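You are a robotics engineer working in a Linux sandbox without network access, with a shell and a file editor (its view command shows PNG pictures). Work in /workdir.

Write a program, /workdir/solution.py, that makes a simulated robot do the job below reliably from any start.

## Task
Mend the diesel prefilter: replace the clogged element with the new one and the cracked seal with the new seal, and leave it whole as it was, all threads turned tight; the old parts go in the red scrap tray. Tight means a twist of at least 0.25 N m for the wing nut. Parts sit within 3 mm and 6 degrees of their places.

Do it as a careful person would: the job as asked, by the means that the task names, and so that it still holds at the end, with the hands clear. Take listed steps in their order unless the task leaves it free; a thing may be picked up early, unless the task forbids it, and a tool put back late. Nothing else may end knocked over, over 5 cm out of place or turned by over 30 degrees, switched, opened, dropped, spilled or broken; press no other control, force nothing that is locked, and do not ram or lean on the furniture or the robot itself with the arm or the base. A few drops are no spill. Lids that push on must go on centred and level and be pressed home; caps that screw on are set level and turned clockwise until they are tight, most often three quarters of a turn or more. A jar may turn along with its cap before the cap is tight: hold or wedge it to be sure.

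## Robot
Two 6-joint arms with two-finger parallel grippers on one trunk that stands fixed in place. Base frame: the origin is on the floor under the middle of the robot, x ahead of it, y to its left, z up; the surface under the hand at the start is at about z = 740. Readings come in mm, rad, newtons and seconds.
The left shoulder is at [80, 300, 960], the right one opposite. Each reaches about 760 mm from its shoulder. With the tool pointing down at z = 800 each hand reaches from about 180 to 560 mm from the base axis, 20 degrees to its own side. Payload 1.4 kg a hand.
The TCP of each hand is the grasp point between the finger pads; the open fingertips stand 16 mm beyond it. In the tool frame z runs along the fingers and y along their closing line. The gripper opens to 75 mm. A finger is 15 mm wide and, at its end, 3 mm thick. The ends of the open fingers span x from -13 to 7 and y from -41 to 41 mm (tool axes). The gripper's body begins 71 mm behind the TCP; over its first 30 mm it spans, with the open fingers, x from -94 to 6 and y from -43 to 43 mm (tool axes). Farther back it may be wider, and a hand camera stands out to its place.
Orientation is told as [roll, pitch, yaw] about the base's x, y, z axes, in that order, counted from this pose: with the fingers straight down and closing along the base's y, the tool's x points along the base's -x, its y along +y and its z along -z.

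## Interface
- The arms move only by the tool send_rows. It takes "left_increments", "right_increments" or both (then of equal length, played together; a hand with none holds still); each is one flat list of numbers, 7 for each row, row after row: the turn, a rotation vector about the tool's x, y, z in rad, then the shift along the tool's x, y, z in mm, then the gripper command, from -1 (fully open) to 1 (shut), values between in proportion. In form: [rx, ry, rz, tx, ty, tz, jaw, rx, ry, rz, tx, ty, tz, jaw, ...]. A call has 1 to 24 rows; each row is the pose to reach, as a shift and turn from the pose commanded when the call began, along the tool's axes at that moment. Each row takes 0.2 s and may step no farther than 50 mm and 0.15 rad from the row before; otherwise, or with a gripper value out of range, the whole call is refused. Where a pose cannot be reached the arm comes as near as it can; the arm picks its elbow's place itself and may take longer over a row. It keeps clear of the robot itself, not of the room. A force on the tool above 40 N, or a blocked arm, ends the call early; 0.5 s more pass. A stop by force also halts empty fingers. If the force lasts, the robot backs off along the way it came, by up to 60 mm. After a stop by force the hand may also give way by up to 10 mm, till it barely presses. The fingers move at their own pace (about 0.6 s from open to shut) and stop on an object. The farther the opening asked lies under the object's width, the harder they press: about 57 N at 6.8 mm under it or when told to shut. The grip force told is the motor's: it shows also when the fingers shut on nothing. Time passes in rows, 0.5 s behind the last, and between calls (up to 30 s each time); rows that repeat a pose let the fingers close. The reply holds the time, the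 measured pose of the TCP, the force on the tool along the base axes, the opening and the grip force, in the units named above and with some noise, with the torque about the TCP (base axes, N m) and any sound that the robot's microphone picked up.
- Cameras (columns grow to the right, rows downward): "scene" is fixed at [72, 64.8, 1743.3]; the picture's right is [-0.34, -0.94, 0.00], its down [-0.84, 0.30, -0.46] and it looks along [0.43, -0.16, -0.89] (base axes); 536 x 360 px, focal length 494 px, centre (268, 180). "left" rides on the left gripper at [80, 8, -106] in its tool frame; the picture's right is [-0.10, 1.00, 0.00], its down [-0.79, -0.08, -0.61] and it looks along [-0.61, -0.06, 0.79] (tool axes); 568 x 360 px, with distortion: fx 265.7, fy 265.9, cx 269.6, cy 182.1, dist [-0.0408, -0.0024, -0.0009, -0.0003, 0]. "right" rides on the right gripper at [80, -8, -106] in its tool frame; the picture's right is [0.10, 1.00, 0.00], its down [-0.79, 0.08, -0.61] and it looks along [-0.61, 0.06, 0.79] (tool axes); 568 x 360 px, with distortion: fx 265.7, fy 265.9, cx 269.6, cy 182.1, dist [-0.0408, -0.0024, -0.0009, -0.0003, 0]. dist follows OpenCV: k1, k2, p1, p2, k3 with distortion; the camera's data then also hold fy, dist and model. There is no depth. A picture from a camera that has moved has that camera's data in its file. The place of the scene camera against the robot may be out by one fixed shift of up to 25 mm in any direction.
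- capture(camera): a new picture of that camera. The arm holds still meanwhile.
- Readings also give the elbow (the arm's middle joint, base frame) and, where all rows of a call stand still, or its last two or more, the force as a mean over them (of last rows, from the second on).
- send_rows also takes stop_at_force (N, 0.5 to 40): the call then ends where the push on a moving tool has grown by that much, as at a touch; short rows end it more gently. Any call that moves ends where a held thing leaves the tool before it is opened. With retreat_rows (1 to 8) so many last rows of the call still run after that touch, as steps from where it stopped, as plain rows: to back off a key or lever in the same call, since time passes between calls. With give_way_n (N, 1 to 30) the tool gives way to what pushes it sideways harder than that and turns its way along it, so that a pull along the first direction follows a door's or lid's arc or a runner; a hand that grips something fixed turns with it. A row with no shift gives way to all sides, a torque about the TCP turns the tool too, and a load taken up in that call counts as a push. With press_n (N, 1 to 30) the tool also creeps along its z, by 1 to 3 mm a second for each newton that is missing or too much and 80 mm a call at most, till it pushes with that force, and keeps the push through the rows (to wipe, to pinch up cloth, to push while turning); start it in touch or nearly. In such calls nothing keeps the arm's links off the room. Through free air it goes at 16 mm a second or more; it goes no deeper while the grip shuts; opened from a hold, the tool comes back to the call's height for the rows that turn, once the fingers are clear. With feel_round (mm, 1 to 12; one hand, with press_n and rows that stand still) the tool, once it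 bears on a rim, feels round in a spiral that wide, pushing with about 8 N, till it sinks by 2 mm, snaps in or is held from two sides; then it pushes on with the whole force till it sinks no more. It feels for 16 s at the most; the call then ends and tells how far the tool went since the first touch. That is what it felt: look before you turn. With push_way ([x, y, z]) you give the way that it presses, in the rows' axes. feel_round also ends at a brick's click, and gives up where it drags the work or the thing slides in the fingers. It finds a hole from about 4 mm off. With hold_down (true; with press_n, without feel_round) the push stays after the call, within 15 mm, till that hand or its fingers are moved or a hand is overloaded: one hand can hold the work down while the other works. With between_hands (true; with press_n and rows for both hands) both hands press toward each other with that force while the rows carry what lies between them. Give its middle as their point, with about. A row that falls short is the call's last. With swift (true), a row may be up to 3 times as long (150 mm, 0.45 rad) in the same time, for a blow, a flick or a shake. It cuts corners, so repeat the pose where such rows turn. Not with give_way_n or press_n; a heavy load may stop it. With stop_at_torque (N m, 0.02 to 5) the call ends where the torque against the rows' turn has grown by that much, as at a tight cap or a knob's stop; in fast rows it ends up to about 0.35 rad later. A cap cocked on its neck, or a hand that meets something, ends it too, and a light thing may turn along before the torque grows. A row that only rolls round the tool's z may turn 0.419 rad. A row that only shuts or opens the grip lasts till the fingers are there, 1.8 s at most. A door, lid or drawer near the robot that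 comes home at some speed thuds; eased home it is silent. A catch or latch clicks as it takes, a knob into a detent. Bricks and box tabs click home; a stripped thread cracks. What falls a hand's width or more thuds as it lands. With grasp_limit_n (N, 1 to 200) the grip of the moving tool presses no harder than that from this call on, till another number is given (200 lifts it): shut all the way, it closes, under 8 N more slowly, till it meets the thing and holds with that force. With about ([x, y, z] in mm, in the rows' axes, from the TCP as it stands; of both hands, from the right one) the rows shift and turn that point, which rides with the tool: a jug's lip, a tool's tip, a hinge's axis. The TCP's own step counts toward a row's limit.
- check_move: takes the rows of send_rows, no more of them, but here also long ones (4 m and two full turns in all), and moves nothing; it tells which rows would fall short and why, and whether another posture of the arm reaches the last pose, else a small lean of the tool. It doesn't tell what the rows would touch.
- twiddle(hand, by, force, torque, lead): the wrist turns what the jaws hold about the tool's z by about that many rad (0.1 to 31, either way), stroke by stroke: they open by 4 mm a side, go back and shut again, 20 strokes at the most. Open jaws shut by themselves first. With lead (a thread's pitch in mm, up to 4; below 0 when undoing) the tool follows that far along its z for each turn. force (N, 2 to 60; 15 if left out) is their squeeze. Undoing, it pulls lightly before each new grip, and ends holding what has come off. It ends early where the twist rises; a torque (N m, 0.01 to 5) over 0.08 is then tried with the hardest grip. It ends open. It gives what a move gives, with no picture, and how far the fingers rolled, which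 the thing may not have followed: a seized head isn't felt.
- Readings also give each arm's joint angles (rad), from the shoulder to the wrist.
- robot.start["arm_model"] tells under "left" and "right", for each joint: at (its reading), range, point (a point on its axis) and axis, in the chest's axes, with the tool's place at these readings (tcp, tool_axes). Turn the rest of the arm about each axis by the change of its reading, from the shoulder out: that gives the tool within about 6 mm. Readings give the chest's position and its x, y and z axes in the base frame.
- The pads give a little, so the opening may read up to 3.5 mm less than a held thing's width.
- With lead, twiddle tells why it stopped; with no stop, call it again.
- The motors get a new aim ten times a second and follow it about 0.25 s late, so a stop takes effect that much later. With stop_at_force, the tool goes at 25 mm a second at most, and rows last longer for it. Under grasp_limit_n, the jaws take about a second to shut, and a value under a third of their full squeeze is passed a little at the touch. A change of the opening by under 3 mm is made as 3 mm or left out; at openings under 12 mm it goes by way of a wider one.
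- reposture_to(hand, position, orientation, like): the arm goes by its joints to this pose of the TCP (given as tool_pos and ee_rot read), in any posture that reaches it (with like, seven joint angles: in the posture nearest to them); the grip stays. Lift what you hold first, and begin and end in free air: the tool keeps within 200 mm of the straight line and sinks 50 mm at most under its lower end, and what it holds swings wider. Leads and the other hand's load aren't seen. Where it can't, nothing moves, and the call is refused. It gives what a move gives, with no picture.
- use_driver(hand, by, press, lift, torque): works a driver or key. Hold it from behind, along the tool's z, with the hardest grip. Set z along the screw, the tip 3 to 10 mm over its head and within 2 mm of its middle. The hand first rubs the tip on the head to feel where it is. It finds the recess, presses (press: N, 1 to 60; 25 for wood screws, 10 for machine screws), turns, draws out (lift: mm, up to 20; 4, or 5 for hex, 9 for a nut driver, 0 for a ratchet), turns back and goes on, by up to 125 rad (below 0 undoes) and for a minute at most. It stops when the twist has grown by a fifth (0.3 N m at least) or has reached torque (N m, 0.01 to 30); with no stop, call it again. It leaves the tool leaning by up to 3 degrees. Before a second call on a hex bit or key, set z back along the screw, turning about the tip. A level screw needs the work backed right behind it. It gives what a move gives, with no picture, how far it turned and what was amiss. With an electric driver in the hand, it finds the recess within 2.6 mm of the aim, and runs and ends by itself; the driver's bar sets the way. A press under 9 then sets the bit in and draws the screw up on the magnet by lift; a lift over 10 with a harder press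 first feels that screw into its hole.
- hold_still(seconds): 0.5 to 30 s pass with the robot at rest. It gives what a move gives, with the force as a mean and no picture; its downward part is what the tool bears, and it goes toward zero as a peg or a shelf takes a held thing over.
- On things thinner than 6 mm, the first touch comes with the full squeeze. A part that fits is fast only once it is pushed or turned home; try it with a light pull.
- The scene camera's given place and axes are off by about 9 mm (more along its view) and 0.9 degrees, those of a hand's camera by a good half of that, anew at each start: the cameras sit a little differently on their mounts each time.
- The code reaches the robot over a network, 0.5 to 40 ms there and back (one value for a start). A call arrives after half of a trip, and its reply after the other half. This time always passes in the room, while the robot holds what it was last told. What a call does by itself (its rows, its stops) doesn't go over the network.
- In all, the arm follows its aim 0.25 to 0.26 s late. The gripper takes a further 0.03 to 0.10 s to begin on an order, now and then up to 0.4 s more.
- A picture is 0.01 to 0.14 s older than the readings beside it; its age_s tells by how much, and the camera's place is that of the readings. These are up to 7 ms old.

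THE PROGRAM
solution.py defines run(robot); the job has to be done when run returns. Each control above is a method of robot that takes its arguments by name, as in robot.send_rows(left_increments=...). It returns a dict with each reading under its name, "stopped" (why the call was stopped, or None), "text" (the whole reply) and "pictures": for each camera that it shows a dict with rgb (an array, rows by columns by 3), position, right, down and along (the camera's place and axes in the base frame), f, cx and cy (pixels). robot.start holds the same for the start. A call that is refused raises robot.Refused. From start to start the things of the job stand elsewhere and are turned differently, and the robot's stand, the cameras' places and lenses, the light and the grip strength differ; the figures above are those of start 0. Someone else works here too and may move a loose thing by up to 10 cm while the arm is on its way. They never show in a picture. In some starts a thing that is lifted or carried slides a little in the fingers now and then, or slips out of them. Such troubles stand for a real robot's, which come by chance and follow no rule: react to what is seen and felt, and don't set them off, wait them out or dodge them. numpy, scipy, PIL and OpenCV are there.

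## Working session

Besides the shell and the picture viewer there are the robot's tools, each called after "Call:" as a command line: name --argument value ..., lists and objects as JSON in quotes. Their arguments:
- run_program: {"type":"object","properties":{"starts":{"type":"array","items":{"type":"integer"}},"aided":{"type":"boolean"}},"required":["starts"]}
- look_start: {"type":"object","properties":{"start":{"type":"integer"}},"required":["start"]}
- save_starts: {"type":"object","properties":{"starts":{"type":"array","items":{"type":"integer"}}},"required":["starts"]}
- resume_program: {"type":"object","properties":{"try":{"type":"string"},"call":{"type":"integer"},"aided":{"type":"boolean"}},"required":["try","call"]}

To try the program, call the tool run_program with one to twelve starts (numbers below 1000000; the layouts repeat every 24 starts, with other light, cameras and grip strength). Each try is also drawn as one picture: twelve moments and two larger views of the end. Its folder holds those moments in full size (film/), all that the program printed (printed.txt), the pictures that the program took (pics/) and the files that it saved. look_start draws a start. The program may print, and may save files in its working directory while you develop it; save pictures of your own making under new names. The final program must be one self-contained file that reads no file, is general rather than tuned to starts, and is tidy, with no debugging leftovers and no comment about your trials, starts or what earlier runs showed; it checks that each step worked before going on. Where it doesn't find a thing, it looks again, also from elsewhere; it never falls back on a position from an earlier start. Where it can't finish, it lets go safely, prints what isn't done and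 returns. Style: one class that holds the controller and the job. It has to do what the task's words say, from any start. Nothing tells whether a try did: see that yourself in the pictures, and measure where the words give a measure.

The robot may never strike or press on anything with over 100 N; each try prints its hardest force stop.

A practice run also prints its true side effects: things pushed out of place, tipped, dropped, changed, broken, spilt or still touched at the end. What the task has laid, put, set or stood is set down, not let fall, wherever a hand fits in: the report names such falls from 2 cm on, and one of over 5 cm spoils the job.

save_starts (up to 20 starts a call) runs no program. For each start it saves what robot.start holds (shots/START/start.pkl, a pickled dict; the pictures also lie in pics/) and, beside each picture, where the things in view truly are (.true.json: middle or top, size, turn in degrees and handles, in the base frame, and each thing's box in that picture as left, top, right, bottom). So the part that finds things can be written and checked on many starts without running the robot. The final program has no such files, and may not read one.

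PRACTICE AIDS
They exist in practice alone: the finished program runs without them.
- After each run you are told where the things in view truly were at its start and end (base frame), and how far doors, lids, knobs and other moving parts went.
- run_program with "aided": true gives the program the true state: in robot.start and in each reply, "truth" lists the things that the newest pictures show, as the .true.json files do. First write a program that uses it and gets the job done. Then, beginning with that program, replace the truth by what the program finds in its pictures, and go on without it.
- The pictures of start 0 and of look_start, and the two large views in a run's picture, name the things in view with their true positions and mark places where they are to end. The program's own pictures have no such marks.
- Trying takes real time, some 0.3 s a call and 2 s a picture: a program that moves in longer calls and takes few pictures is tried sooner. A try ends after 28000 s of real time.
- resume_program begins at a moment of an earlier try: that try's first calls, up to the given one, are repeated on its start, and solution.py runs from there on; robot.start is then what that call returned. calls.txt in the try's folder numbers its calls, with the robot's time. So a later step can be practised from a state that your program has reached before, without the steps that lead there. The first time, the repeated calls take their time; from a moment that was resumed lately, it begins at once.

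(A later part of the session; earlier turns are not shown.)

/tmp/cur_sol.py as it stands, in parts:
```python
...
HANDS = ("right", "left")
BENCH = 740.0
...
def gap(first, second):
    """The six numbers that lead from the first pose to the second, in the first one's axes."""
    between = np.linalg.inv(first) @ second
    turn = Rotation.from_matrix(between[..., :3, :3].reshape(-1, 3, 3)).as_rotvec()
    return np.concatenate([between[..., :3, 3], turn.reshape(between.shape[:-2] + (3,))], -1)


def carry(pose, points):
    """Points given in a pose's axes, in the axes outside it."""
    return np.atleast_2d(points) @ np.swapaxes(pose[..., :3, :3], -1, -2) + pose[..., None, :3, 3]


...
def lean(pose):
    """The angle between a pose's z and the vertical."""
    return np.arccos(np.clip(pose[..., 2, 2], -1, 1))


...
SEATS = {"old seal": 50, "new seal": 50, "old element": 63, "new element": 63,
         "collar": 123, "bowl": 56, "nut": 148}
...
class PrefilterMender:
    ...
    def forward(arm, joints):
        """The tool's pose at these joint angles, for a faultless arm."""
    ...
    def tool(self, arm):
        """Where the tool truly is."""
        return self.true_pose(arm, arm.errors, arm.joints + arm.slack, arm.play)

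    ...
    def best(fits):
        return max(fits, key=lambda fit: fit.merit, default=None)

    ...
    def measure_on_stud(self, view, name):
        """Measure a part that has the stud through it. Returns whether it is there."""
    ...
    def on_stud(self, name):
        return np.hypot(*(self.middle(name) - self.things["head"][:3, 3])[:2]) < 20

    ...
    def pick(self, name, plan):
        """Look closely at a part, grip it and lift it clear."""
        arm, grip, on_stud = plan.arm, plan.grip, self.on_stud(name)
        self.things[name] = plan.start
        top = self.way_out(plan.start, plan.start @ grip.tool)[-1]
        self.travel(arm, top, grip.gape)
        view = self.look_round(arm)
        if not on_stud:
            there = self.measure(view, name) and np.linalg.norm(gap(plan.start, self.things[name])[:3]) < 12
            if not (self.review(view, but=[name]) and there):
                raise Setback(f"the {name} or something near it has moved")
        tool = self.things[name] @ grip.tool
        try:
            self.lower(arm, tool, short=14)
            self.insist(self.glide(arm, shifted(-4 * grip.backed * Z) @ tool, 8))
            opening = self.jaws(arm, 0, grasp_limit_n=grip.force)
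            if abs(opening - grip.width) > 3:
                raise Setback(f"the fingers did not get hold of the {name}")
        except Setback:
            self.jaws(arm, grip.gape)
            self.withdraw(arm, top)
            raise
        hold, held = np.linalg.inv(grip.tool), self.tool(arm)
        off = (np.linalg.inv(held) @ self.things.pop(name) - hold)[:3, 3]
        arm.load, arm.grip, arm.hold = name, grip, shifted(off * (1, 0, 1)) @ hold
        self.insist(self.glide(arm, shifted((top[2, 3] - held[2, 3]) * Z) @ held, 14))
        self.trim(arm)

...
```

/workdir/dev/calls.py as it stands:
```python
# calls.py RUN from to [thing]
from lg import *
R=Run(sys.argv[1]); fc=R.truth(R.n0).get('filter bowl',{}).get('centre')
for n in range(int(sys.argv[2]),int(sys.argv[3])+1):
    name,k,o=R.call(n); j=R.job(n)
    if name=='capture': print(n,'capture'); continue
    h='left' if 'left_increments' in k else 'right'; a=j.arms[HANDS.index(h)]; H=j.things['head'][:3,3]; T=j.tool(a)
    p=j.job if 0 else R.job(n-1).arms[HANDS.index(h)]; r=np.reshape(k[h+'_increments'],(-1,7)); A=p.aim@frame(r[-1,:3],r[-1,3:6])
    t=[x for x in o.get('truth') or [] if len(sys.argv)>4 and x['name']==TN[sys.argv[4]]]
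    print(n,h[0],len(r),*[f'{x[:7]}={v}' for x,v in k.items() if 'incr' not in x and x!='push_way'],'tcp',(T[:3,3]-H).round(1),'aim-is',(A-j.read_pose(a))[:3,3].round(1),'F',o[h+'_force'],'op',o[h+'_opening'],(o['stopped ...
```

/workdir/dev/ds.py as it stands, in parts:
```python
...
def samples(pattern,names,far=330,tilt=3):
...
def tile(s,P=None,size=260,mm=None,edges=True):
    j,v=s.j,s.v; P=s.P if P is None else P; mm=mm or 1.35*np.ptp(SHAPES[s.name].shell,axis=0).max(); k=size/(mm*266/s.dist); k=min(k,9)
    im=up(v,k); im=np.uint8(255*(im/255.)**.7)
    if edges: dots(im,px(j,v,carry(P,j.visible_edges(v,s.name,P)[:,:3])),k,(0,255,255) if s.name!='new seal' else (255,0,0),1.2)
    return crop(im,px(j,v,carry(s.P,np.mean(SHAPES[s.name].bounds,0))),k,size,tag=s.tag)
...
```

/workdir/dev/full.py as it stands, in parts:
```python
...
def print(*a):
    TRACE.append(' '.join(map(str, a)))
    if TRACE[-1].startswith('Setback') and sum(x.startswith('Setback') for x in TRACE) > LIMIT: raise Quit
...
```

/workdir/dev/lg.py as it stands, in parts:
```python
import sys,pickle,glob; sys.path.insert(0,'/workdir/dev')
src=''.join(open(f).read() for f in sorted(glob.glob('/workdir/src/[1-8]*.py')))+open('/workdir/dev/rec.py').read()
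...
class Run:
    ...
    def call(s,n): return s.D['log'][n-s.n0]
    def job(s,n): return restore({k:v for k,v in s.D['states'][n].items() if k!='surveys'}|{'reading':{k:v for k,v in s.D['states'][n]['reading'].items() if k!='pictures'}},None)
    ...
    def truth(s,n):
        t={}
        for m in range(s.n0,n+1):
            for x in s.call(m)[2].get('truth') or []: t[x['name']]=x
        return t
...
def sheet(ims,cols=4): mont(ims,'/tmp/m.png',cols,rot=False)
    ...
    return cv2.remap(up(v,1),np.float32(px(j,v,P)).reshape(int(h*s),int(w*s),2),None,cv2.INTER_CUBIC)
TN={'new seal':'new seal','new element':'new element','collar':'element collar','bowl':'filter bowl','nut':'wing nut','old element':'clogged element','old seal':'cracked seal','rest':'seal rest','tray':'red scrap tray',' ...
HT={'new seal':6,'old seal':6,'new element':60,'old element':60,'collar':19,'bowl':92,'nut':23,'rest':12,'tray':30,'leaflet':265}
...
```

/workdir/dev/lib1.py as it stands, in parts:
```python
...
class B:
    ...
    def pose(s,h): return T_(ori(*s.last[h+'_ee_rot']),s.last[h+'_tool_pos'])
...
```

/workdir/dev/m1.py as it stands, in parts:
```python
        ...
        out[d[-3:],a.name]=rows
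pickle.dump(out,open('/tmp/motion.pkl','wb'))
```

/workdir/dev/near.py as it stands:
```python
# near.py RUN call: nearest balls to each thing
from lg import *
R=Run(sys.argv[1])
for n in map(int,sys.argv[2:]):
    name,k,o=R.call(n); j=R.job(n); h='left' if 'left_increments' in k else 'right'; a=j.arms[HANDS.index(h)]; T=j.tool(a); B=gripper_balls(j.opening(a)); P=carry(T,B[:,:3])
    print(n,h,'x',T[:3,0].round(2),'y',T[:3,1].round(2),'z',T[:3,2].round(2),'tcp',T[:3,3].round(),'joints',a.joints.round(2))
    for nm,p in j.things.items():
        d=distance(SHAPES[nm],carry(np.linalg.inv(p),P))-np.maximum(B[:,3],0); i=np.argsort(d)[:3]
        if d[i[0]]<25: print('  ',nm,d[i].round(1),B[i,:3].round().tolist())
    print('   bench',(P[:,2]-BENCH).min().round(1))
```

```bash
cd /workdir && cat > dev/m2.py <<'E'
from lg import *
D=pickle.load(open('/tmp/motion.pkl','rb')); R=Run('046_start144'); j=R.job(5); X_=[]
L=np.array([2.4,6,3.6,4,4,3])*1e-3
for (s,h),rows in D.items():
    a=j.arms[HANDS.index(h)]; ah=np.zeros(6); pe=None
    for i,r in enumerate(rows):
        p=r['path']
        for b,c in zip(p,p[1:]): ah=np.clip(ah+(c-b)/L,-1,1)
        if abs(p[-1]-p[0]).max()<1e-6: continue
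        if r['stopped'] or r['opts'] or r['load']=='bowl': pe=None; continue
        P=j.forward(a,p); st=np.linalg.norm(np.diff(P[:,:3,3],axis=0),axis=1)
        Q=j.forward(a,p[-1]-L*ah); e=np.r_[(r['P']-Q)[:3,3],Q[:3,:3]@gap(Q,r['P'])[3:]*1e3]; d=(P[-1]-P[0])[:3,3]
        if pe is not None: X_.append(np.r_[np.linalg.norm(d),len(st),e,e-pe])
        pe=e
        if (s,h)==('144','right') and 100<r['n']<175: print(r['n'],len(st),d.round(1),e.round(1),r['F'])
X_=np.array(X_)
for nm,col,b in (('call',0,[0,1,2,3,5,8,12,20,40,100,900]),('rows',1,[1,2,3,4,6,10,30])):
    for lo,hi in zip(b,b[1:]):
        m=(X_[:,col]>=lo)&(X_[:,col]<hi)
        if m.sum()>5: print(nm,lo,hi,m.sum(),'mad',(1.48*np.median(abs(X_[m,2:8]),0)).round(1),'diff',(1.48*np.median(abs(X_[m,8:]),0)).round(1))
E
python3 dev/m2.py
```

```text
105 2 [-0.8  2.2 11.6] [ -1.2  -2.3 -10.4  -3.6  13.3 -13.1] [-5.2, -3.3, -7.3]
106 1 [ 0.7 -2.2 -8.7] [  1.1  -1.8   1.7   0.2  -4.6 -11.9] [9.3, 2.4, 2.3]
109 2 [-0.8  2.2 11.3] [ 0.  -0.5 -0.5  0.3  3.1 -3.8] [-10.7, -4.6, -3.8]
110 16 [-163.8   21.6 -122.2] [ 0.7 -1.6 -0.5 -2.5 -0.  -2.1] [-1.4, -2.0, 1.7]
113 3 [  0.   -1.8 -34.7] [ 0.8 -1.3  0.  -6.4  4.6 -4.7] [0.6, 0.5, 1.8]
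114 3 [ -1.2   0.7 -13.8] [-1.  -0.5  3.4 -4.1  3.9 -2.7] [-0.4, -1.4, 7.3]
115 1 [-0.  -1.6  7. ] [ 1.2  0.2  1.3 -3.3 -3.5 -3.1] [0.2, -0.3, 0.4]
117 2 [ 4.   0.2 18.4] [ 0.4 -1.1 -0.  -1.   4.3 -2. ] [-3.2, -2.6, -0.3]
118 2 [ 1.7  3.8 29.6] [ 0.8 -0.8 -0.6  0.8  2.4 -3.5] [0.5, 1.0, -4.0]
119 13 [-24.1  -5.9  75. ] [ 0.6 -0.4  0.2 -2.5 -3.1 -0.7] [1.9, 0.1, 0.1]
122 7 [136.4 -53.3 127.5] [ 0.3 -0.4 -0.7 -0.7  2.8 -0.2] [3.8, -0.2, 2.6]
125 17 [ 45.7  35.  -20.5] [ 0.1 -0.7 -0.1 -0.3 -0.3  1.6] [5.5, 3.0, 2.1]
128 8 [  -4.6    1.5 -109.4] [-0.1  1.2 -0.8  2.1  2.1 -2.1] [-4.8, -4.3, -0.3]
129 1 [ 2.  -3.   5.2] [ 0.5 -0.9  0.2 -1.2  0.7 -6.3] [0.5, 0.0, -0.8]
130 2 [ -0.5  -1.5 -18.4] [ 0.3 -0.7  0.5 -0.2 -2.7 -3.1] [-0.3, -0.3, 1.6]
139 1 [ 3.8 -1.1  9.6] [-0.6  0.1  1.3  1.8  7.  -1.6] [4.1, 3.3, -1.9]
141 2 [ 1.4  0.7 17.9] [ 2.3 -0.4  1.6  1.1 -1.7 -9.2] [0.5, 1.6, -0.4]
142 2 [ 1.3  0.6 29.3] [ 0.3  0.1  0.9  1.5  1.7 -1.4] [3.1, 2.4, -1.7]
143 15 [-27.2 -13.2  97.5] [ 0.6 -0.5 -0.5  0.2  3.3  1.3] [0.9, 0.1, -2.7]
146 7 [ 171.2 -170.9   39.3] [ 1.4 -2.7  1.5  2.4 -3.5 -1.3] [6.9, 1.4, 3.3]
149 20 [ 48.9  27.9 -65.2] [ 0.  -0.6 -0.1  1.9 -0.5  3.9] [-2.9, -0.5, -1.6]
152 3 [ -2.2  -0.6 -43. ] [-0.6  0.9 -0.4 -3.9 -1.   3.6] [-1.6, 0.1, 1.6]
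153 1 [ 3.6 -0.5  2.6] [-0.5  0.6 -0.3 -2.4  0.2  0.7] [-1.3, 0.2, 0.2]
154 2 [ -2.2  -0.6 -14. ] [-0.2  0.2  0.9 -2.5 -4.9 -4.2] [-3.0, -0.7, 0.3]
156 4 [ 4.  -0.4 59.8] [ 0.1  0.1  0.7  0.7  0.9 -1.8] [-5.0, -0.2, -3.0]
157 16 [ -59.9 -213.2 -142.9] [-1.9 -2.2  0.  -5.4 -1.1 -1.6] [3.2, -2.0, 1.6]
160 3 [ -0.6   2.8 -34.9] [ 0.1 -0.9  0.2 -2.6  0.8 -0.5] [0.6, -0.3, 1.0]
161 1 [2.9 1.  4.9] [-0.5 -1.   0.2 -3.6  3.2  1.4] [0.3, 0.7, -0.9]
162 3 [ -2.6   1.2 -18.9] [-0.6 -0.4  3.8  3.6  0.1 -4. ] [3.3, -3.3, 3.2]
163 1 [-0.8 -0.2  8.7] [ 0.1 -0.8  1.3  5.7  3.2 -7.8] [4.3, -2.3, -0.9]
165 2 [ 2.4 -1.1 18.3] [-0.3 -0.7 -0.6 -2.2  2.1 -4.2] [1.1, 0.0, -1.1]
166 2 [ 3.6 -1.1 29.8] [-1.3  1.  -0.6  2.2  1.  -1.7] [-1.4, 0.3, -1.8]
167 16 [-26.6  14.1  73.8] [ 1.1 -0.1 -0.2 -1.6  0.7  0.7] [-5.1, -0.2, -1.4]
170 21 [ 27.3 443.1  -6. ] [-1.8 -3.2 -4.9 -7.8  9.6 -4. ] [-3.1, -3.9, -2.2]
173 14 [   1.3 -271.5   87.5] [ 0.9 -1.   0.1 -1.8  6.4  4.3] [6.2, 1.3, 1.9]
call 0 1 17 mad [1.2 1.  1.5 4.2 5.7 2.9] diff [0.6 0.7 1.  3.7 2.8 2.2]
call 1 2 49 mad [1.2 1.1 1.6 3.4 4.2 2.5] diff [0.7 0.8 0.8 3.  3.3 2.3]
call 2 3 150 mad [1.1 1.2 1.9 3.1 4.7 3. ] diff [1.1 0.9 0.8 3.2 4.5 1.9]
call 3 5 232 mad [1.2 1.  1.6 3.3 4.7 3.2] diff [0.8 0.8 0.9 3.4 4.1 2.3]
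call 5 8 177 mad [1.2 0.8 1.3 3.  3.7 3.3] diff [0.9 0.9 0.8 3.4 3.5 2.8]
call 8 12 178 mad [1.2 1.  1.7 3.9 4.7 3.2] diff [1.  1.  2.1 4.1 4.2 3.9]
call 12 20 387 mad [1.1 1.  1.5 3.4 4.  3.1] diff [1.2 0.9 1.7 3.5 4.8 3. ]
call 20 40 433 mad [1.2 0.9 1.5 3.3 4.5 3.3] diff [1.1 1.1 1.2 4.  4.5 3.4]
call 40 100 458 mad [1.  0.9 1.2 2.7 3.2 2.9] diff [1.  1.  1.3 3.6 4.4 3.7]
call 100 900 603 mad [1.3 1.  1.3 3.  4.  3.2] diff [1.3 1.3 1.5 4.1 4.7 3.9]
rows 1 2 692 mad [1.2 1.1 1.7 3.5 4.8 3.1] diff [1.  0.9 1.  3.5 4.3 2.4]
rows 2 3 373 mad [1.  1.  1.3 2.9 3.6 3.1] diff [1.1 1.1 1.2 3.7 4.2 3. ]
rows 3 4 220 mad [1.4 0.9 2.  3.6 4.9 3.2] diff [1.  0.9 1.4 3.6 4.2 3.5]
rows 4 6 262 mad [1.1 1.  1.7 2.7 4.1 3. ] diff [1.  1.1 1.2 3.5 4.5 3.7]
rows 6 10 365 mad [0.9 0.9 1.3 3.  3.4 3.2] diff [1.2 1.1 1.7 4.4 4.9 3.7]
rows 10 30 772 mad [1.1 0.9 1.2 3.1 3.7 3.1] diff [1.2 1.1 1.4 3.8 4.4 3.8]
```

```bash
cd /workdir && python3 dev/calls.py 046_start153 296 303 'new seal'; python3 dev/calls.py 046_start147 388 416 'bowl' | cut -c1-150;  python3 dev/calls.py 046_start151 415 432 'bowl' | cut -c1-150; python3 dev/near.py 046_start147 395;python3 dev/near.py 046_start151 419
```

```text
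296 capture
297 r 1 tcp [-31.7  -1.6  82.3] aim-is [ 1.2 -0.6  0.3] F [1.5, 1.1, 0.0] op 7.8  | [ 1. -1. 74.] t1
298 r 2 tcp [-30.8  -0.1  75. ] aim-is [ 0.9 -0.5 -2.4] F [-4.1, -5.1, 2.7] op 7.8  | [ 1.  2. 66.] t0
299 r 1 tcp [-30.9  -0.6  75.2] aim-is [-0.3 -1.4 -2.2] F [2.0, 4.3, -2.6] op 7.8  | [ 1.  2. 66.] t0
300 r 1 tcp [-30.1   1.1  76.7] aim-is [0.6 0.1 2. ] F [0.1, -1.1, -0.2] op 7.8  | [ 2.  3. 67.] t0
301 r 2 tcp [-30.1   1.3  76.8] aim-is [0.4 0.2 1.9] F [-0.5, -1.2, 0.1] op 14.8  | [ 2.  3. 62.] t21
302 r 2 tcp [-38.8   0.8  88.1] aim-is [-1.8 -1.7  2.2] F [2.7, 2.4, -1.3] op 14.8  | [ 2.  3. 62.] t21
303 r 4 tcp [-32.7   1.5 189.6] aim-is [ 0.7 -0.7  1.4] F [-0.3, -1.0, -0.6] op 14.8  | [ 2.  3. 62.] t21
388 capture
389 r 2 tcp [ -1.8  -0.  223.4] aim-is [ 1.5 -0.2  3.2] F [1.0, 0.9, 2.1] op 54.6  | [ -1.  -1. 193.] t1
390 r 1 tcp [ -0.4  -1.4 226.3] aim-is [0.4 1.1 1.4] F [4.7, 6.2, 0.5] op 54.6  | [  0.  -2. 196.] t1
391 r 1 tcp [ -0.1  -0.2 225.6] aim-is [1.  0.3 0.7] F [1.2, 0.6, -1.9] op 54.6  | [  1.   0. 195.] t1
392 r 1 tcp [  0.1  -0.6 225.9] aim-is [ 0.7 -0.7  0.5] F [0.3, 0.9, -1.5] op 54.6  | [  1.  -1. 196.] t1
393 r 3 tcp [  0.3  -1.6 208.8] aim-is [-0.5  1.  -2.4] F [-4.7, -5.5, -2.4] op 54.6  | [  1.  -2. 179.] t1
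394 r 4 tcp [  4.5  -3.3 159. ] aim-is [-5.5  2.3 -5.3] F [0.9, 0.4, -0.5] op 54.6  | [  2.  -2. 130.] t8
395 r 1 tcp [  4.4  -3.4 159.3] aim-is [-2.1  0.6 -4. ] F [2.1, 0.0, -0.4] op 54.6  | [  2.  -2. 130.] t8
396 capture
397 r 1 tcp [  1.3  -2.6 158. ] aim-is [-2.8  2.8 -1. ] F [4.8, 2.4, -1.0] op 54.6  | [ -1.  -1. 128.] t5
398 r 1 tcp [  0.7  -1.7 157.3] aim-is [-2.   4.2 -2.2] F [0.6, -1.5, -1.7] op 54.6  | [  0.  -1. 128.] t5
399 r 1 tcp [  0.6  -1.3 157.3] aim-is [-1.6  3.4 -2.3] F [1.2, -2.6, -1.7] op 54.6  | [  0.  -1. 128.] t6
400 r 1 tcp [  0.6  -1.2 156.7] aim-is [-0.9  0.7 -2.4] F [-2.0, -8.0, -0.7] op 54.6  | [ -1.   0. 128.] t5
401 r 1 tcp [  0.6  -0.4 156.5] aim-is [-1.7  1.7 -1.6] F [1.0, -2.7, -1.6] op 54.6  | [ -1.   0. 128.] t5
402 r 1 tcp [  0.5  -0.  156.2] aim-is [-2.3  1.  -1.5] F [-1.7, -6.2, -1.7] op 54.6  | [  0.   0. 128.] t5
403 r 3 tcp [  0.5   1.3 147. ] aim-is [ -1.5  -2.  -11.4] F [-0.2, -0.3, 3.3] op 54.6  | [ -1.   1. 119.] t3
404 r 2 tcp [  0.2   1.7 155.2] aim-is [-0.6  0.9  5.5] F [5.2, 4.3, -2.5] op 54.6  | [ -1.   1. 125.] t4
405 r 1 tcp [  0.1   1.7 154.9] aim-is [-0.   1.   5.3] F [3.1, -1.2, -2.4] op 54.6  | [ -1.   1. 125.] t4
406 capture
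407 r 1 tcp [ -0.3  -0.7 154.4] aim-is [ 0.1 -0.1  2.3] F [3.8, -1.8, 0.4] op 54.6  | [ -2.   1. 125.] t3
408 r 1 tcp [ -0.6  -0.6 153.8] aim-is [0.7 2.1 0.2] F [1.1, -0.6, -1.7] op 54.6  | [ -2.   1. 125.] t3
409 r 1 tcp [ -0.6  -0.6 153.8] aim-is [1.1 1.5 0.2] F [2.2, -0.5, -2.5] op 54.6  | [ -2.   1. 125.] t3
410 r 1 tcp [ -0.5  -0.6 153.8] aim-is [1.  1.6 0.2] F [0.7, -2.5, -2.9] op 54.6  | [ -2.   1. 125.] t3
411 r 1 tcp [ -0.5  -0.6 153.8] aim-is [1.  1.6 0.1] F [0.2, -2.5, -1.0] op 54.6  | [ -2.   1. 125.] t3
412 r 1 tcp [ -0.5  -0.6 153.8] aim-is [1.  1.6 0.1] F [1.3, -1.5, -1.5] op 54.6  | [ -2.   1. 125.] t3
413 r 3 tcp [ -0.6   0.3 141.2] aim-is [-0.4 -0.5 -6. ] F [1.4, -1.5, 0.5] op 54.6  | [ -2.   1. 113.] t2
414 r 2 tcp [ -0.7   0.6 137.4] aim-is [ -0.3  -1.2 -13.3] F [-1.2, -3.1, 4.4] op 54.6  | [ -1.   1. 109.] t1
415 r 1 tcp [ -0.5   0.6 139.3] aim-is [0.2 1.8 2.3] F [2.9, -4.8, -3.1] op 54.6  | [ -1.   1. 110.] t1
416 r 2 tcp [ -3.7   9.7 139.5] aim-is [ 4.4 -7.5  2. ] F [3.9, 6.4, -0.4] op 74.5  | [ -1.   1. 110.] t1
415 capture
416 r 2 tcp [  0.8  -0.7 225. ] aim-is [-1.1  0.7  1.1] F [6.0, 5.4, 0.4] op 54.6  | [  1.  -1. 195.] t1
417 r 3 tcp [  0.3  -1.  205.8] aim-is [-0.6  0.5 -0.9] F [-2.3, -0.6, -0.2] op 54.6  | [  1.  -1. 176.] t1
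418 r 4 tcp [  5.4  -5.2 157. ] aim-is [-6.4  4.9 -4.8] F [3.9, 2.9, 1.4] op 54.6  | [  3.  -3. 129.] t9
419 r 1 tcp [  5.2  -4.9 156.9] aim-is [-1.6  0.1 -3.8] F [1.6, 1.2, -0.4] op 54.6  | [  3.  -3. 129.] t9
420 capture
421 r 1 tcp [  3.7  -3.7 157.6] aim-is [-6.1  3.8 -2.3] F [5.7, 0.0, -2.1] op 54.6  | [  2.  -2. 129.] t9
422 r 1 tcp [  2.5  -2.2 156.5] aim-is [-5.2  3.7 -1.8] F [0.4, -3.4, -1.3] op 54.6  | [  2.  -2. 128.] t8
423 r 1 tcp [ -1.1   1.6 153.7] aim-is [-0.2 -1.5  0. ] F [4.8, 1.5, -0.5] op 54.6  | [  0.   1. 125.] t4
424 r 1 tcp [ -0.7   1.3 153.7] aim-is [ 0.8 -1.6 -0.2] F [-2.3, -4.4, -1.9] op 54.6  | [  0.   1. 125.] t4
425 r 1 tcp [ -0.4   1.1 155. ] aim-is [ 0.9 -2.   0.1] F [6.9, 3.7, -1.3] op 54.6  | [ -1.   1. 126.] t4
426 r 1 tcp [ -0.9   0.4 155. ] aim-is [ 1.3 -2.   1.5] F [0.2, -1.5, -2.0] op 54.6  | [ -1.   1. 126.] t4
427 r 3 tcp [ -1.5   1.5 141.5] aim-is [ 0.8 -2.5 -6.3] F [0.9, -0.5, 2.0] op 54.6  | [ -1.   2. 113.] t3
428 r 2 tcp [ -1.6   1.6 137.4] aim-is [  0.4  -2.  -14.2] F [0.4, 0.6, 4.8] op 54.6  | [ -1.   1. 110.] t2
429 r 1 tcp [ -2.1   1.6 138.7] aim-is [-1.8 -0.8 -0.6] F [6.8, 2.2, -3.7] op 54.6  | [ -1.   1. 110.] t2
430 r 2 tcp [ -7.    2.2 137. ] aim-is [ 3.2 -1.7  1.1] F [2.1, 0.0, -0.3] op 74.5  | [ -1.   1. 110.] t1
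431 r 2 tcp [-11.2  10.3 153.4] aim-is [ 4.4 -5.4  2.7] F [-3.8, -2.5, -1.1] op 74.5  | [ -1.   1. 110.] t1
432 r 4 tcp [ -4.6   3.3 250.1] aim-is [ 5.3 -3.6  0.1] F [-4.9, -4.4, -3.5] op 74.5  | [ -1.   1. 110.] t1
395 right x [ 0.77 -0.53  0.35] y [-0.57 -0.82  0.01] z [ 0.29 -0.21 -0.94] tcp [ 405. -106.  899.] joints [ 0.79  0.36  1.58  1.07  0.37 -1.88]
   head [23.  23.  23.2] [[-6.0, -27.0, 16.0], [-10.0, -27.0, 12.0], [-5.0, -27.0, -6.0]]
   new element [19.4 19.7 19.9] [[-6.0, -27.0, 16.0], [-6.0, 27.0, 16.0], [-6.0, -29.0, 16.0]]
   collar [14.6 15.  15.5] [[-10.0, -27.0, 12.0], [-6.0, -27.0, 16.0], [-14.0, -27.0, 7.0]]
   bench 141.8
419 right x [ 0.65 -0.66  0.37] y [-0.72 -0.7   0.  ] z [ 0.26 -0.27 -0.93] tcp [ 467. -155.  897.] joints [ 0.61  0.47  1.44  1.12  0.36 -1.74]
   head [22.8 22.9 23. ] [[-10.0, 27.0, 12.0], [-6.0, 27.0, 16.0], [-5.0, 27.0, -6.0]]
   new element [17.  17.6 17.7] [[-6.0, 27.0, 16.0], [-6.0, 29.0, 16.0], [-6.0, -27.0, 16.0]]
   collar [15.3 15.6 15.6] [[-10.0, 27.0, 12.0], [-10.0, -27.0, 12.0], [-14.0, 27.0, 7.0]]
   bench 139.6
```

```bash
cd /workdir && cat > dev/m3.py <<'E'
from lg import *
D=pickle.load(open('/tmp/motion.pkl','rb'))
import collections; G=collections.defaultdict(list)
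for (s,h),rows in D.items():
    for p,r,nx in zip(rows,rows[1:],rows[4:]):
        if p['load'] and not r['load'] and not r['stopped']: G[p['load']].append(f"{s}:{np.linalg.norm((r['P']-p['P'])[:3,3]):.0f}/{np.linalg.norm((nx['P']-nx['C'])[:3,3]):.0f}")
for k in G: print(k,*G[k])
for r in D['147','right']:
    if 408<r['n']<424: print(r['n'],(r['P']-r['C'])[:3,3].round(1),((r['q']-r['path'][-1])*1e3).round(),r['P'][:3,3].round(1))
R=Run('046_start147'); print(R.call(416)[2]['text']); print(R.call(416)[1])
E
python3 dev/m3.py
```

```text
nut 144:1/3 144:1/2 145:1/4 145:1/3 146:2/3 146:1/2 147:1/3 147:2/3 148:3/4 148:1/5 149:2/2 149:1/2 150:2/6 150:1/2 151:5/4 151:1/4 152:1/3 153:1/4 154:1/3 154:2/0 155:2/4 155:1/5
bowl 144:1/3 144:2/4 145:1/2 145:3/5 146:2/4 146:3/4 147:4/5 147:2/3 148:2/2 148:3/7 149:2/2 149:1/4 150:2/3 150:3/4 151:2/3 151:2/2 151:4/5 152:2/3 153:3/3 154:3/2 154:1/3 154:3/4 154:1/3 154:2/4 155:1/3 155:1/3
collar 144:1/4 144:1/2 145:4/3 145:3/4 146:3/2 146:2/2 147:1/4 147:2/4 148:2/3 148:1/8 149:2/5 149:1/5 150:3/4 150:1/5 151:6/5 151:2/5 152:3/2 153:1/2 154:2/4 154:1/3 155:2/2 155:2/4
old element 144:6/3 145:2/4 146:3/3 147:1/6 148:5/5 149:9/3 150:6/6 151:1/5 152:1/3 153:2/4 154:1/5 155:1/5
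old seal 144:2/6 145:1/6 146:2/3 147:2/4 148:2/22 149:1/5 150:8/3 151:3/24 152:1/4 153:2/4 154:2/5 155:3/3
new seal 144:2/6 145:1/5 146:1/4 147:2/5 148:1/7 149:1/4 150:0/5 150:6/5 151:1/3 153:3/2 154:1/4 155:2/4
new element 144:1/3 145:1/5 146:1/5 147:1/4 148:2/7 149:1/6 150:3/6 151:1/7 154:1/3 155:3/5
409 [  2.9 -10.1   0.3] [-7.  7.  4. 11. 44.  4.] [397.1 -86.5 901.3]
410 [  2.9 -10.3   0.3] [-8.  7.  4. 11. 44.  4.] [397.2 -86.6 901.3]
411 [  2.9 -10.4   0.5] [-8.  7.  4. 12. 45.  4.] [397.2 -86.6 901.3]
412 [  2.9 -10.5   0.5] [-8.  7.  4. 12. 45.  4.] [397.2 -86.6 901.3]
413 [ 4.7 -8.9  6.5] [-11.  -8.   0.  12.  38.   1.] [396.8 -85.3 888.9]
414 [ 4.8 -8.7 13.8] [ -7. -22.  -7.  28.  50.   4.] [396.6 -85.  885.2]
415 [  3.9 -11.   -1.8] [-14.  12.   4.   8.  35.  -0.] [396.9 -85.3 887.1]
416 [-0.3 -1.7 -1.5] [ 1.  6. -0.  4.  9.  4.] [392.7 -76.  887.4]
417 [-2.6 -2.4 -4.8] [3. 8. 8. 3. 5. 6.] [385.6 -68.2 901.6]
418 [-2.2  1.   0.7] [ 8. -6.  7. -2.  6.  4.] [397.2 -83.7 998.7]
419 [-1.3  0.8  1.8] [ 5. -8.  5. -2.  1. -4.] [ 388.7 -119.1 1021.8]
420 [-1.3  0.7  1.6] [ 6. -8.  5. -2.  4. -3.] [ 388.7 -119.2 1021.6]
422 [-1.7  1.   2. ] [  2. -13.   7.   1.  -3.  -4.] [ 374.9 -288.1  881.5]
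423 [-1.8  1.   2.1] [  2. -13.   7.   2.  -3.  -4.] [ 374.8 -288.1  881.6]
clock: 651.9
left_tool_pos: [220.4, 436.2, 1002.0]
left_ee_rot: [0.075, -0.215, 0.277]
left_force: [0.7, 1.0, 0.8]
left_mean force: [1.29, 0.26, 0.86]
left_wrist_torque: [-0.03, 0.02, 0.04]
left_opening: 74.9
left_finger_force: 0.0
left_joint angles: [-0.637, -0.286, 0.0, 1.969, 1.232, 1.566, -0.351]
left_elbow: [16.0, 268.1, 1213.1]
right_tool_pos: [392.7, -76.0, 887.4]
right_ee_rot: [-0.058, 0.462, 2.651]
right_force: [3.9, 6.4, -0.4]
right_mean force: [0.38, -1.34, -1.3]
right_wrist_torque: [-0.12, 0.02, -0.08]
right_opening: 74.5
right_finger_force: 0.1
right_joint angles: [0.867, 0.374, 0.0, 1.918, 0.682, 2.009, -1.836]
right_elbow: [135.1, -210.9, 1206.0]
right joints allow a turn about the tool's z of: [4.014, -0.175]
chest position: [0.1, 0.1, 959.9]
chest axes: [[1.0, 0.0, 0.0], [0.0, 1.0, 0.0], [0.0, 0.0, 1.0]]
{'right_increments': [0.0, 0.0, -0.0, 0.0, -0.0, -0.0, -1.0, 0.0, 0.0, -0.0, 0.0, -0.0, -0.0, -1.0]}
```

```bash
cd /workdir
cat > /tmp/a.py <<'E'
import sys; sys.path.insert(0,'/workdir/dev')
from lg import *
for d in sorted(glob.glob('/workdir/runs/04[16]*')):
    R=Run(d.split('/')[-1]); fc=R.truth(R.n0)['filter bowl']['centre']
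    for n in range(R.n0+1,R.D['n']):
        name,k,o=R.call(n)
        if k.get('grasp_limit_n')==25:
            h='left' if 'left_increments' in k else 'right'
            j=R.job(n); a=j.arms[HANDS.index(h)]; T=j.tool(a); H=j.things['head'][:3,3]; w=carry(T,[0,0,12])[0]-H
            if o[h+'_opening']<12 and np.hypot(*w[:2])<40:
                f=lambda m:(lambda t:f"{np.subtract(t['centre'],[*fc[:2],740])} t{t['tilt']} {np.subtract(t['foot_top_z'],740)}")(R.truth(m)['cracked seal'])
                print(d[-3:],n,'pad',w.round(1),'lean %.2f'%np.arccos(-T[2,2]),'|',f(n-1),'|',f(n),o[h+'_opening'],o[h+'_finger_force'],'|',f(n+1),R.call(n+1)[2][h+'_opening'],'thud' in R.call(n+1)[2]['text'])
E
python3 /tmp/a.py
```

```text
121 224 pad [-25.6   1.8  64.6] lean 0.65 | [-1. -1. 64.] t2 [60. 68.] | [ 0. -2. 64.] t5 [58. 70.] 7.6 39.0 | [  2.  -4. 177.] t5 [171. 183.] 7.6 False
121 278 pad [ -4.9 -20.   67.9] lean 0.47 | [ 24. 319.   7.] t0 [ 4. 10.] | [ 24. 319.   7.] t0 [ 4. 10.] 8.1 29.2 | [ 24. 319.   7.] t0 [ 4. 10.] 8.1 False
122 233 pad [-11.8  23.2  66.1] lean 0.65 | [-1.  0. 64.] t1 [60. 68.] | [ 1.  1. 64.] t5 [58. 69.] 7.8 41.9 | [  1.   1. 177.] t5 [172. 183.] 7.8 False
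123 233 pad [-27.6   1.8  61.4] lean 0.77 | [-1.  0. 63.] t5 [57. 68.] | [-1.  0. 62.] t6 [56. 69.] 7.7 38.8 | [  1.   0. 174.] t4 [168. 180.] 7.7 False
128 231 pad [ 0.3 28.1 62.9] lean 0.71 | [-1.  1. 62.] t4 [57. 68.] | [ 0.  0. 63.] t5 [57. 69.] 7.4 41.9 | [ 0. 12. 60.] t33 [39. 80.] 0.0 False
128 245 pad [-26.8  11.4  62.1] lean 0.95 | [ 0. 12. 60.] t33 [39. 80.] | [ 1.  7. 61.] t28 [42. 80.] 7.4 42.8 | [  4.   9. 173.] t28 [154. 192.] 7.4 False
131 227 pad [-25.4   1.7  65.7] lean 0.61 | [ 0.  1. 63.] t6 [56. 70.] | [ 1.  2. 63.] t10 [54. 72.] 7.8 37.2 | [  2.   3. 176.] t10 [167. 186.] 7.8 False
133 243 pad [-24.8  -5.9  66.9] lean 0.61 | [ 0.  2. 62.] t9 [54. 71.] | [ 1.  2. 62.] t9 [54. 71.] 7.6 37.7 | [  0.   2. 172.] t12 [161. 182.] 7.6 False
133 300 pad [-5.2 18.8 69.2] lean 0.45 | [ 19. 321.   7.] t0 [ 4. 10.] | [ 19. 321.   7.] t0 [ 4. 10.] 7.8 43.2 | [ 19. 321.   7.] t0 [ 4. 10.] 7.8 False
133 344 pad [-5.3 18.1 71.8] lean 0.44 | [ 19. 321.   7.] t0 [ 4. 10.] | [ 19. 321.   7.] t0 [ 4. 10.] 7.6 41.2 | [ 19. 321.   7.] t0 [ 4. 10.] 7.6 False
134 222 pad [-25.    7.1  69.5] lean 0.58 | [-1. -1. 63.] t5 [56. 70.] | [ 0. -1. 63.] t4 [57. 69.] 4.6 25.1 | [  2.  -3. 170.] t5 [164. 177.] 4.3 False
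143 227 pad [-24.9   7.7  65.8] lean 0.67 | [ 1.  1. 63.] t3 [58. 68.] | [ 1.  1. 63.] t4 [57. 69.] 7.5 40.2 | [  2.  -1. 176.] t5 [169. 183.] 7.5 False
143 282 pad [ -4.2 -20.5  67.4] lean 0.51 | [ 27. 317.   7.] t0 [ 4. 10.] | [ 27. 317.   7.] t0 [ 4. 10.] 7.8 39.0 | [ 27. 317.   7.] t0 [ 4. 10.] 7.8 False
143 476 pad [  1.4 -21.6  69.2] lean 0.51 | [ 27. 317.   7.] t0 [ 4. 10.] | [ 27. 317.   7.] t0 [ 4. 10.] 7.7 41.2 | [ 27. 317.   7.] t0 [ 4. 10.] 7.7 False
144 234 pad [-19.7  19.   63.3] lean 0.69 | [-1.  0. 64.] t3 [59. 68.] | [-1.  0. 64.] t3 [58. 69.] 7.7 38.7 | [  0.  -1. 176.] t3 [171. 181.] 7.7 False
145 231 pad [-23.2   1.2  64.5] lean 0.66 | [ 0.  0. 62.] t5 [56. 68.] | [ 1.  1. 61.] t11 [51. 72.] 7.8 37.6 | [ 4. -1. 61.] t21 [46. 77.] 0.3 False
145 245 pad [-11.6 -19.9  68. ] lean 0.52 | [ 3. -1. 61.] t20 [47. 76.] | [ 5. -1. 63.] t23 [46. 80.] 7.8 38.2 | [  5.  -1. 178.] t23 [161. 195.] 7.8 False
146 232 pad [-21.2 -15.2  64.9] lean 0.72 | [-1. -1. 64.] t2 [59. 68.] | [ 0.  0. 64.] t1 [61. 68.] 7.6 33.2 | [  2.   2. 176.] t1 [173. 180.] 7.6 False
147 233 pad [ 4.5 24.5 64.8] lean 0.69 | [-1.  0. 64.] t0 [61. 67.] | [ 0. -1. 65.] t6 [59. 71.] 7.4 39.3 | [  0.   0. 177.] t6 [171. 183.] 7.4 False
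148 237 pad [-29.4   3.9  65.9] lean 0.62 | [ 0. -2. 63.] t4 [58. 68.] | [ 0. -1. 62.] t8 [53. 70.] 0.0 0.0 | [ 0. -1. 62.] t8 [53. 70.] 15.0 False
148 253 pad [-24.3  11.2  63.4] lean 0.73 | [ 0. -1. 62.] t8 [53. 70.] | [ 0. -1. 61.] t11 [51. 72.] 7.8 38.1 | [ 4. -2. 61.] t21 [44. 79.] 0.0 False
148 268 pad [ 2.2 21.2 68.4] lean 0.46 | [ 4. -2. 61.] t21 [44. 79.] | [ 7. -3. 62.] t27 [41. 82.] 7.5 44.3 | [  6.  -3. 178.] t27 [158. 199.] 7.5 False
149 231 pad [-21.3  15.   65.6] lean 0.67 | [ 0.  0. 64.] t2 [60. 68.] | [ 0.  0. 64.] t1 [60. 68.] 7.4 40.1 | [  2.   0. 177.] t1 [173. 181.] 7.4 False
150 232 pad [-24.9   5.8  65.4] lean 0.65 | [ 1.  0. 64.] t1 [60. 68.] | [ 1.  0. 63.] t1 [60. 67.] 7.7 40.8 | [  3.   0. 177.] t3 [172. 182.] 7.6 False
150 289 pad [-20.1 -21.2  57. ] lean 1.02 | [ 21. 326.   7.] t0 [ 4. 10.] | [ 21. 326.   7.] t0 [ 4. 10.] 7.4 40.6 | [ 21. 326.   7.] t0 [ 4. 10.] 7.4 False
151 237 pad [-17.8  15.   65. ] lean 0.72 | [ 0. -1. 64.] t1 [61. 68.] | [ 0. -2. 65.] t6 [57. 72.] 7.8 41.2 | [  4.  -4. 177.] t6 [170. 184.] 7.8 False
152 227 pad [-8.1 23.9 65.6] lean 0.65 | [ 4.  2. 63.] t11 [53. 73.] | [ 6.  1. 64.] t13 [54. 75.] 7.6 42.7 | [  7.   1. 177.] t12 [166. 188.] 7.6 False
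153 243 pad [-25.6   3.3  63.1] lean 0.72 | [-1.  0. 63.] t4 [57. 68.] | [ 0. -1. 63.] t6 [56. 71.] 7.8 22.2 | [  0.  -1. 173.] t6 [166. 179.] 7.8 False
154 224 pad [ 27.6 -15.   69.2] lean 0.72 | [ 0. -1. 64.] t1 [60. 68.] | [-1. -1. 62.] t14 [51. 73.] 0.0 0.4 | [-1. -1. 62.] t14 [51. 73.] 15.0 False
154 245 pad [-23.4   8.9  66.9] lean 0.59 | [-1. -1. 62.] t14 [51. 73.] | [ 0. -3. 62.] t19 [49. 75.] 7.6 37.4 | [  0.  -4. 172.] t20 [158. 185.] 7.6 False
155 235 pad [-15.7  14.9  64.5] lean 0.62 | [ 1. -2. 64.] t2 [60. 68.] | [ 1. -2. 64.] t6 [57. 70.] 8.4 31.1 | [  1.  -1. 175.] t6 [168. 182.] 8.1 False
```

```bash
cd /workdir && cat > dev/v7.py <<'E'
# rings on the stud: all samples
from ds import *
ims=[];E=[]
for s in samples(sys.argv[1],sys.argv[2:],300,45):
    j,v,k=copy.copy(s.j),s.v,s.name; j.things=dict(j.things)
    if s.sit!='stud' or any(o in j.things and j.on_stud(o) and SEATS[o]>SEATS[k] for o in SEATS) or int(s.tag.split("/")[1])<54: continue
    F=[]; rec=j.recognise; j.recognise=lambda *a,**kw:(F.append(rec(*a,**kw)),F[-1])[1]
    ok=j.measure_on_stud(v,k); f=j.best(F); P=f.pose; e=(carry(P,3*Z)-carry(s.P,3*Z))[0]; dl=np.degrees(lean(P))-s.tilt
    E.append([v.opening>70,s.P[2,3]<BENCH+52,ok,np.hypot(*e[:2]),e[2],dl])
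    if not ok or np.linalg.norm(e)>2.2 or abs(dl)>4:
        print(s.tag,v.opening>70,ok,e.round(1),'lean %.0f/%d'%(dl+s.tilt,s.tilt),'[%.2f %.2f %d]'%(f.likeness,f.share,f.count)); ims+=[tile(s,P,200,edges=False),tile(s,P,200)]
E=np.array(E,float)
for a in (1,0):
  for b in (1,0):
    x=E[(E[:,0]==a)&(E[:,1]==b)]
    if len(x): print('look' if a else 'pick','seated' if b else 'loose',len(x),'ok',x[:,2].mean().round(2),'xy',np.percentile(x[:,3],[50,95]).round(1),'z',np.percentile(x[:,4],[5,50,95]).round(1),'lean',np.percentile(x[:,5],[5,50,95]).round())
if ims: sheet(ims[:18],6)
E
python3 dev/v7.py '04[16]*' 'old seal'
```

```text
121/197 True True [-1.9  1.   2.2] lean 27/0 [0.73 0.94 51]
121/209 True True [-0.2  0.1 -1.4] lean 8/2 [0.90 0.78 51]
122/216 True True [ 0.4  0.1 -2.4] lean 7/1 [0.80 0.78 50]
122/222 True True [ 0.7  0.5 -2.4] lean 6/1 [0.71 0.77 50]
123/206 True True [ 1.5 -2.   3.4] lean 31/0 [0.79 0.96 55]
123/223 True True [ 1.3 -1.3 -2.9] lean 9/5 [0.76 0.82 53]
128/217 True True [-1.4 -2.   0.7] lean 7/4 [0.83 0.77 51]
128/224 True True [ 2.  -1.3 -2.8] lean 8/4 [0.78 0.83 55]
131/203 True True [-1.3  2.4  3. ] lean 31/0 [0.67 0.95 54]
133/199 True True [2.1 2.  3.2] lean 30/0 [0.66 0.91 52]
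133/211 True True [ 2.4 -0.9 -1.7] lean 7/7 [0.83 0.81 52]
134/196 True True [-1.4 -1.6  3. ] lean 27/0 [0.78 1.00 56]
134/210 True True [ 0.9 -2.4 -1.6] lean 5/5 [0.75 0.87 55]
134/216 True True [ 1.5 -1.7 -1.8] lean 6/5 [0.76 0.70 44]
134/219 False True [ 0.2 -0.6  0.3] lean 10/5 [0.54 0.95 35]
143/200 True True [-1.7  1.4  2.5] lean 29/0 [0.85 0.95 54]
143/213 True True [ 0.5 -0.  -4. ] lean 8/3 [0.80 0.73 47]
144/219 True True [ 1.1  1.  -2.8] lean 8/1 [0.87 0.80 52]
144/228 True True [ 0.4  0.8 -2.1] lean 6/1 [0.86 0.71 46]
145/224 True True [ 0.3  0.1 -1. ] lean 0/5 [0.87 0.83 54]
145/227 False True [ 0.2  0.2 -1.1] lean 0/5 [0.88 0.80 51]
146/219 True True [-2.2  0.9  0.7] lean 9/2 [0.78 0.80 52]
146/225 True True [-1.3  2.   0.4] lean 8/2 [0.74 0.83 55]
147/219 True True [-1.4 -0.9 -0.2] lean 9/0 [0.82 0.77 50]
149/218 True True [-2.2 -0.4 -0.8] lean 10/2 [0.81 0.75 49]
150/219 True True [-1.3 -0.6 -1.9] lean 9/1 [0.85 0.75 49]
150/228 False True [-1.8 -1.1 -1.6] lean 53/1 [0.78 0.86 38]
151/224 True True [ 2.5  0.8 -1.8] lean 0/1 [0.77 0.92 60]
151/230 True True [-2.4 -1.7  0.8] lean 8/1 [0.79 0.77 50]
152/224 False True [-0. -2. -2.] lean 12/11 [0.81 0.92 60]
153/225 True True [-0.6 -2.   0.9] lean 7/4 [0.85 0.75 49]
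154/211 True True [-0.4  0.4 -1.9] lean 7/1 [0.89 0.77 50]
154/217 True True [ 0.  -0.5  0.2] lean 25/1 [0.83 0.89 57]
154/221 False True [ 1.7  0.1 -1.1] lean 34/1 [0.71 0.84 37]
155/222 True True [-2.6  0.7 -1.1] lean 10/2 [0.81 0.69 45]
155/229 True True [ 2.8 -1.  -1.7] lean 2/2 [0.68 0.97 59]
155/232 False True [-0.8  2.6 -0.9] lean 55/2 [0.84 0.86 37]
look seated 20 ok 1.0 xy [0.2 2.7] z [0.5 0.9 3.2] lean [ 0.  1. 31.]
look loose 45 ok 1.0 xy [0.9 2.7] z [-2.8 -0.9  1.1] lean [-1.  1.  8.]
pick loose 25 ok 1.0 xy [0.9 2.1] z [-1.5 -0.7  1. ] lean [-2.  1. 48.]
```

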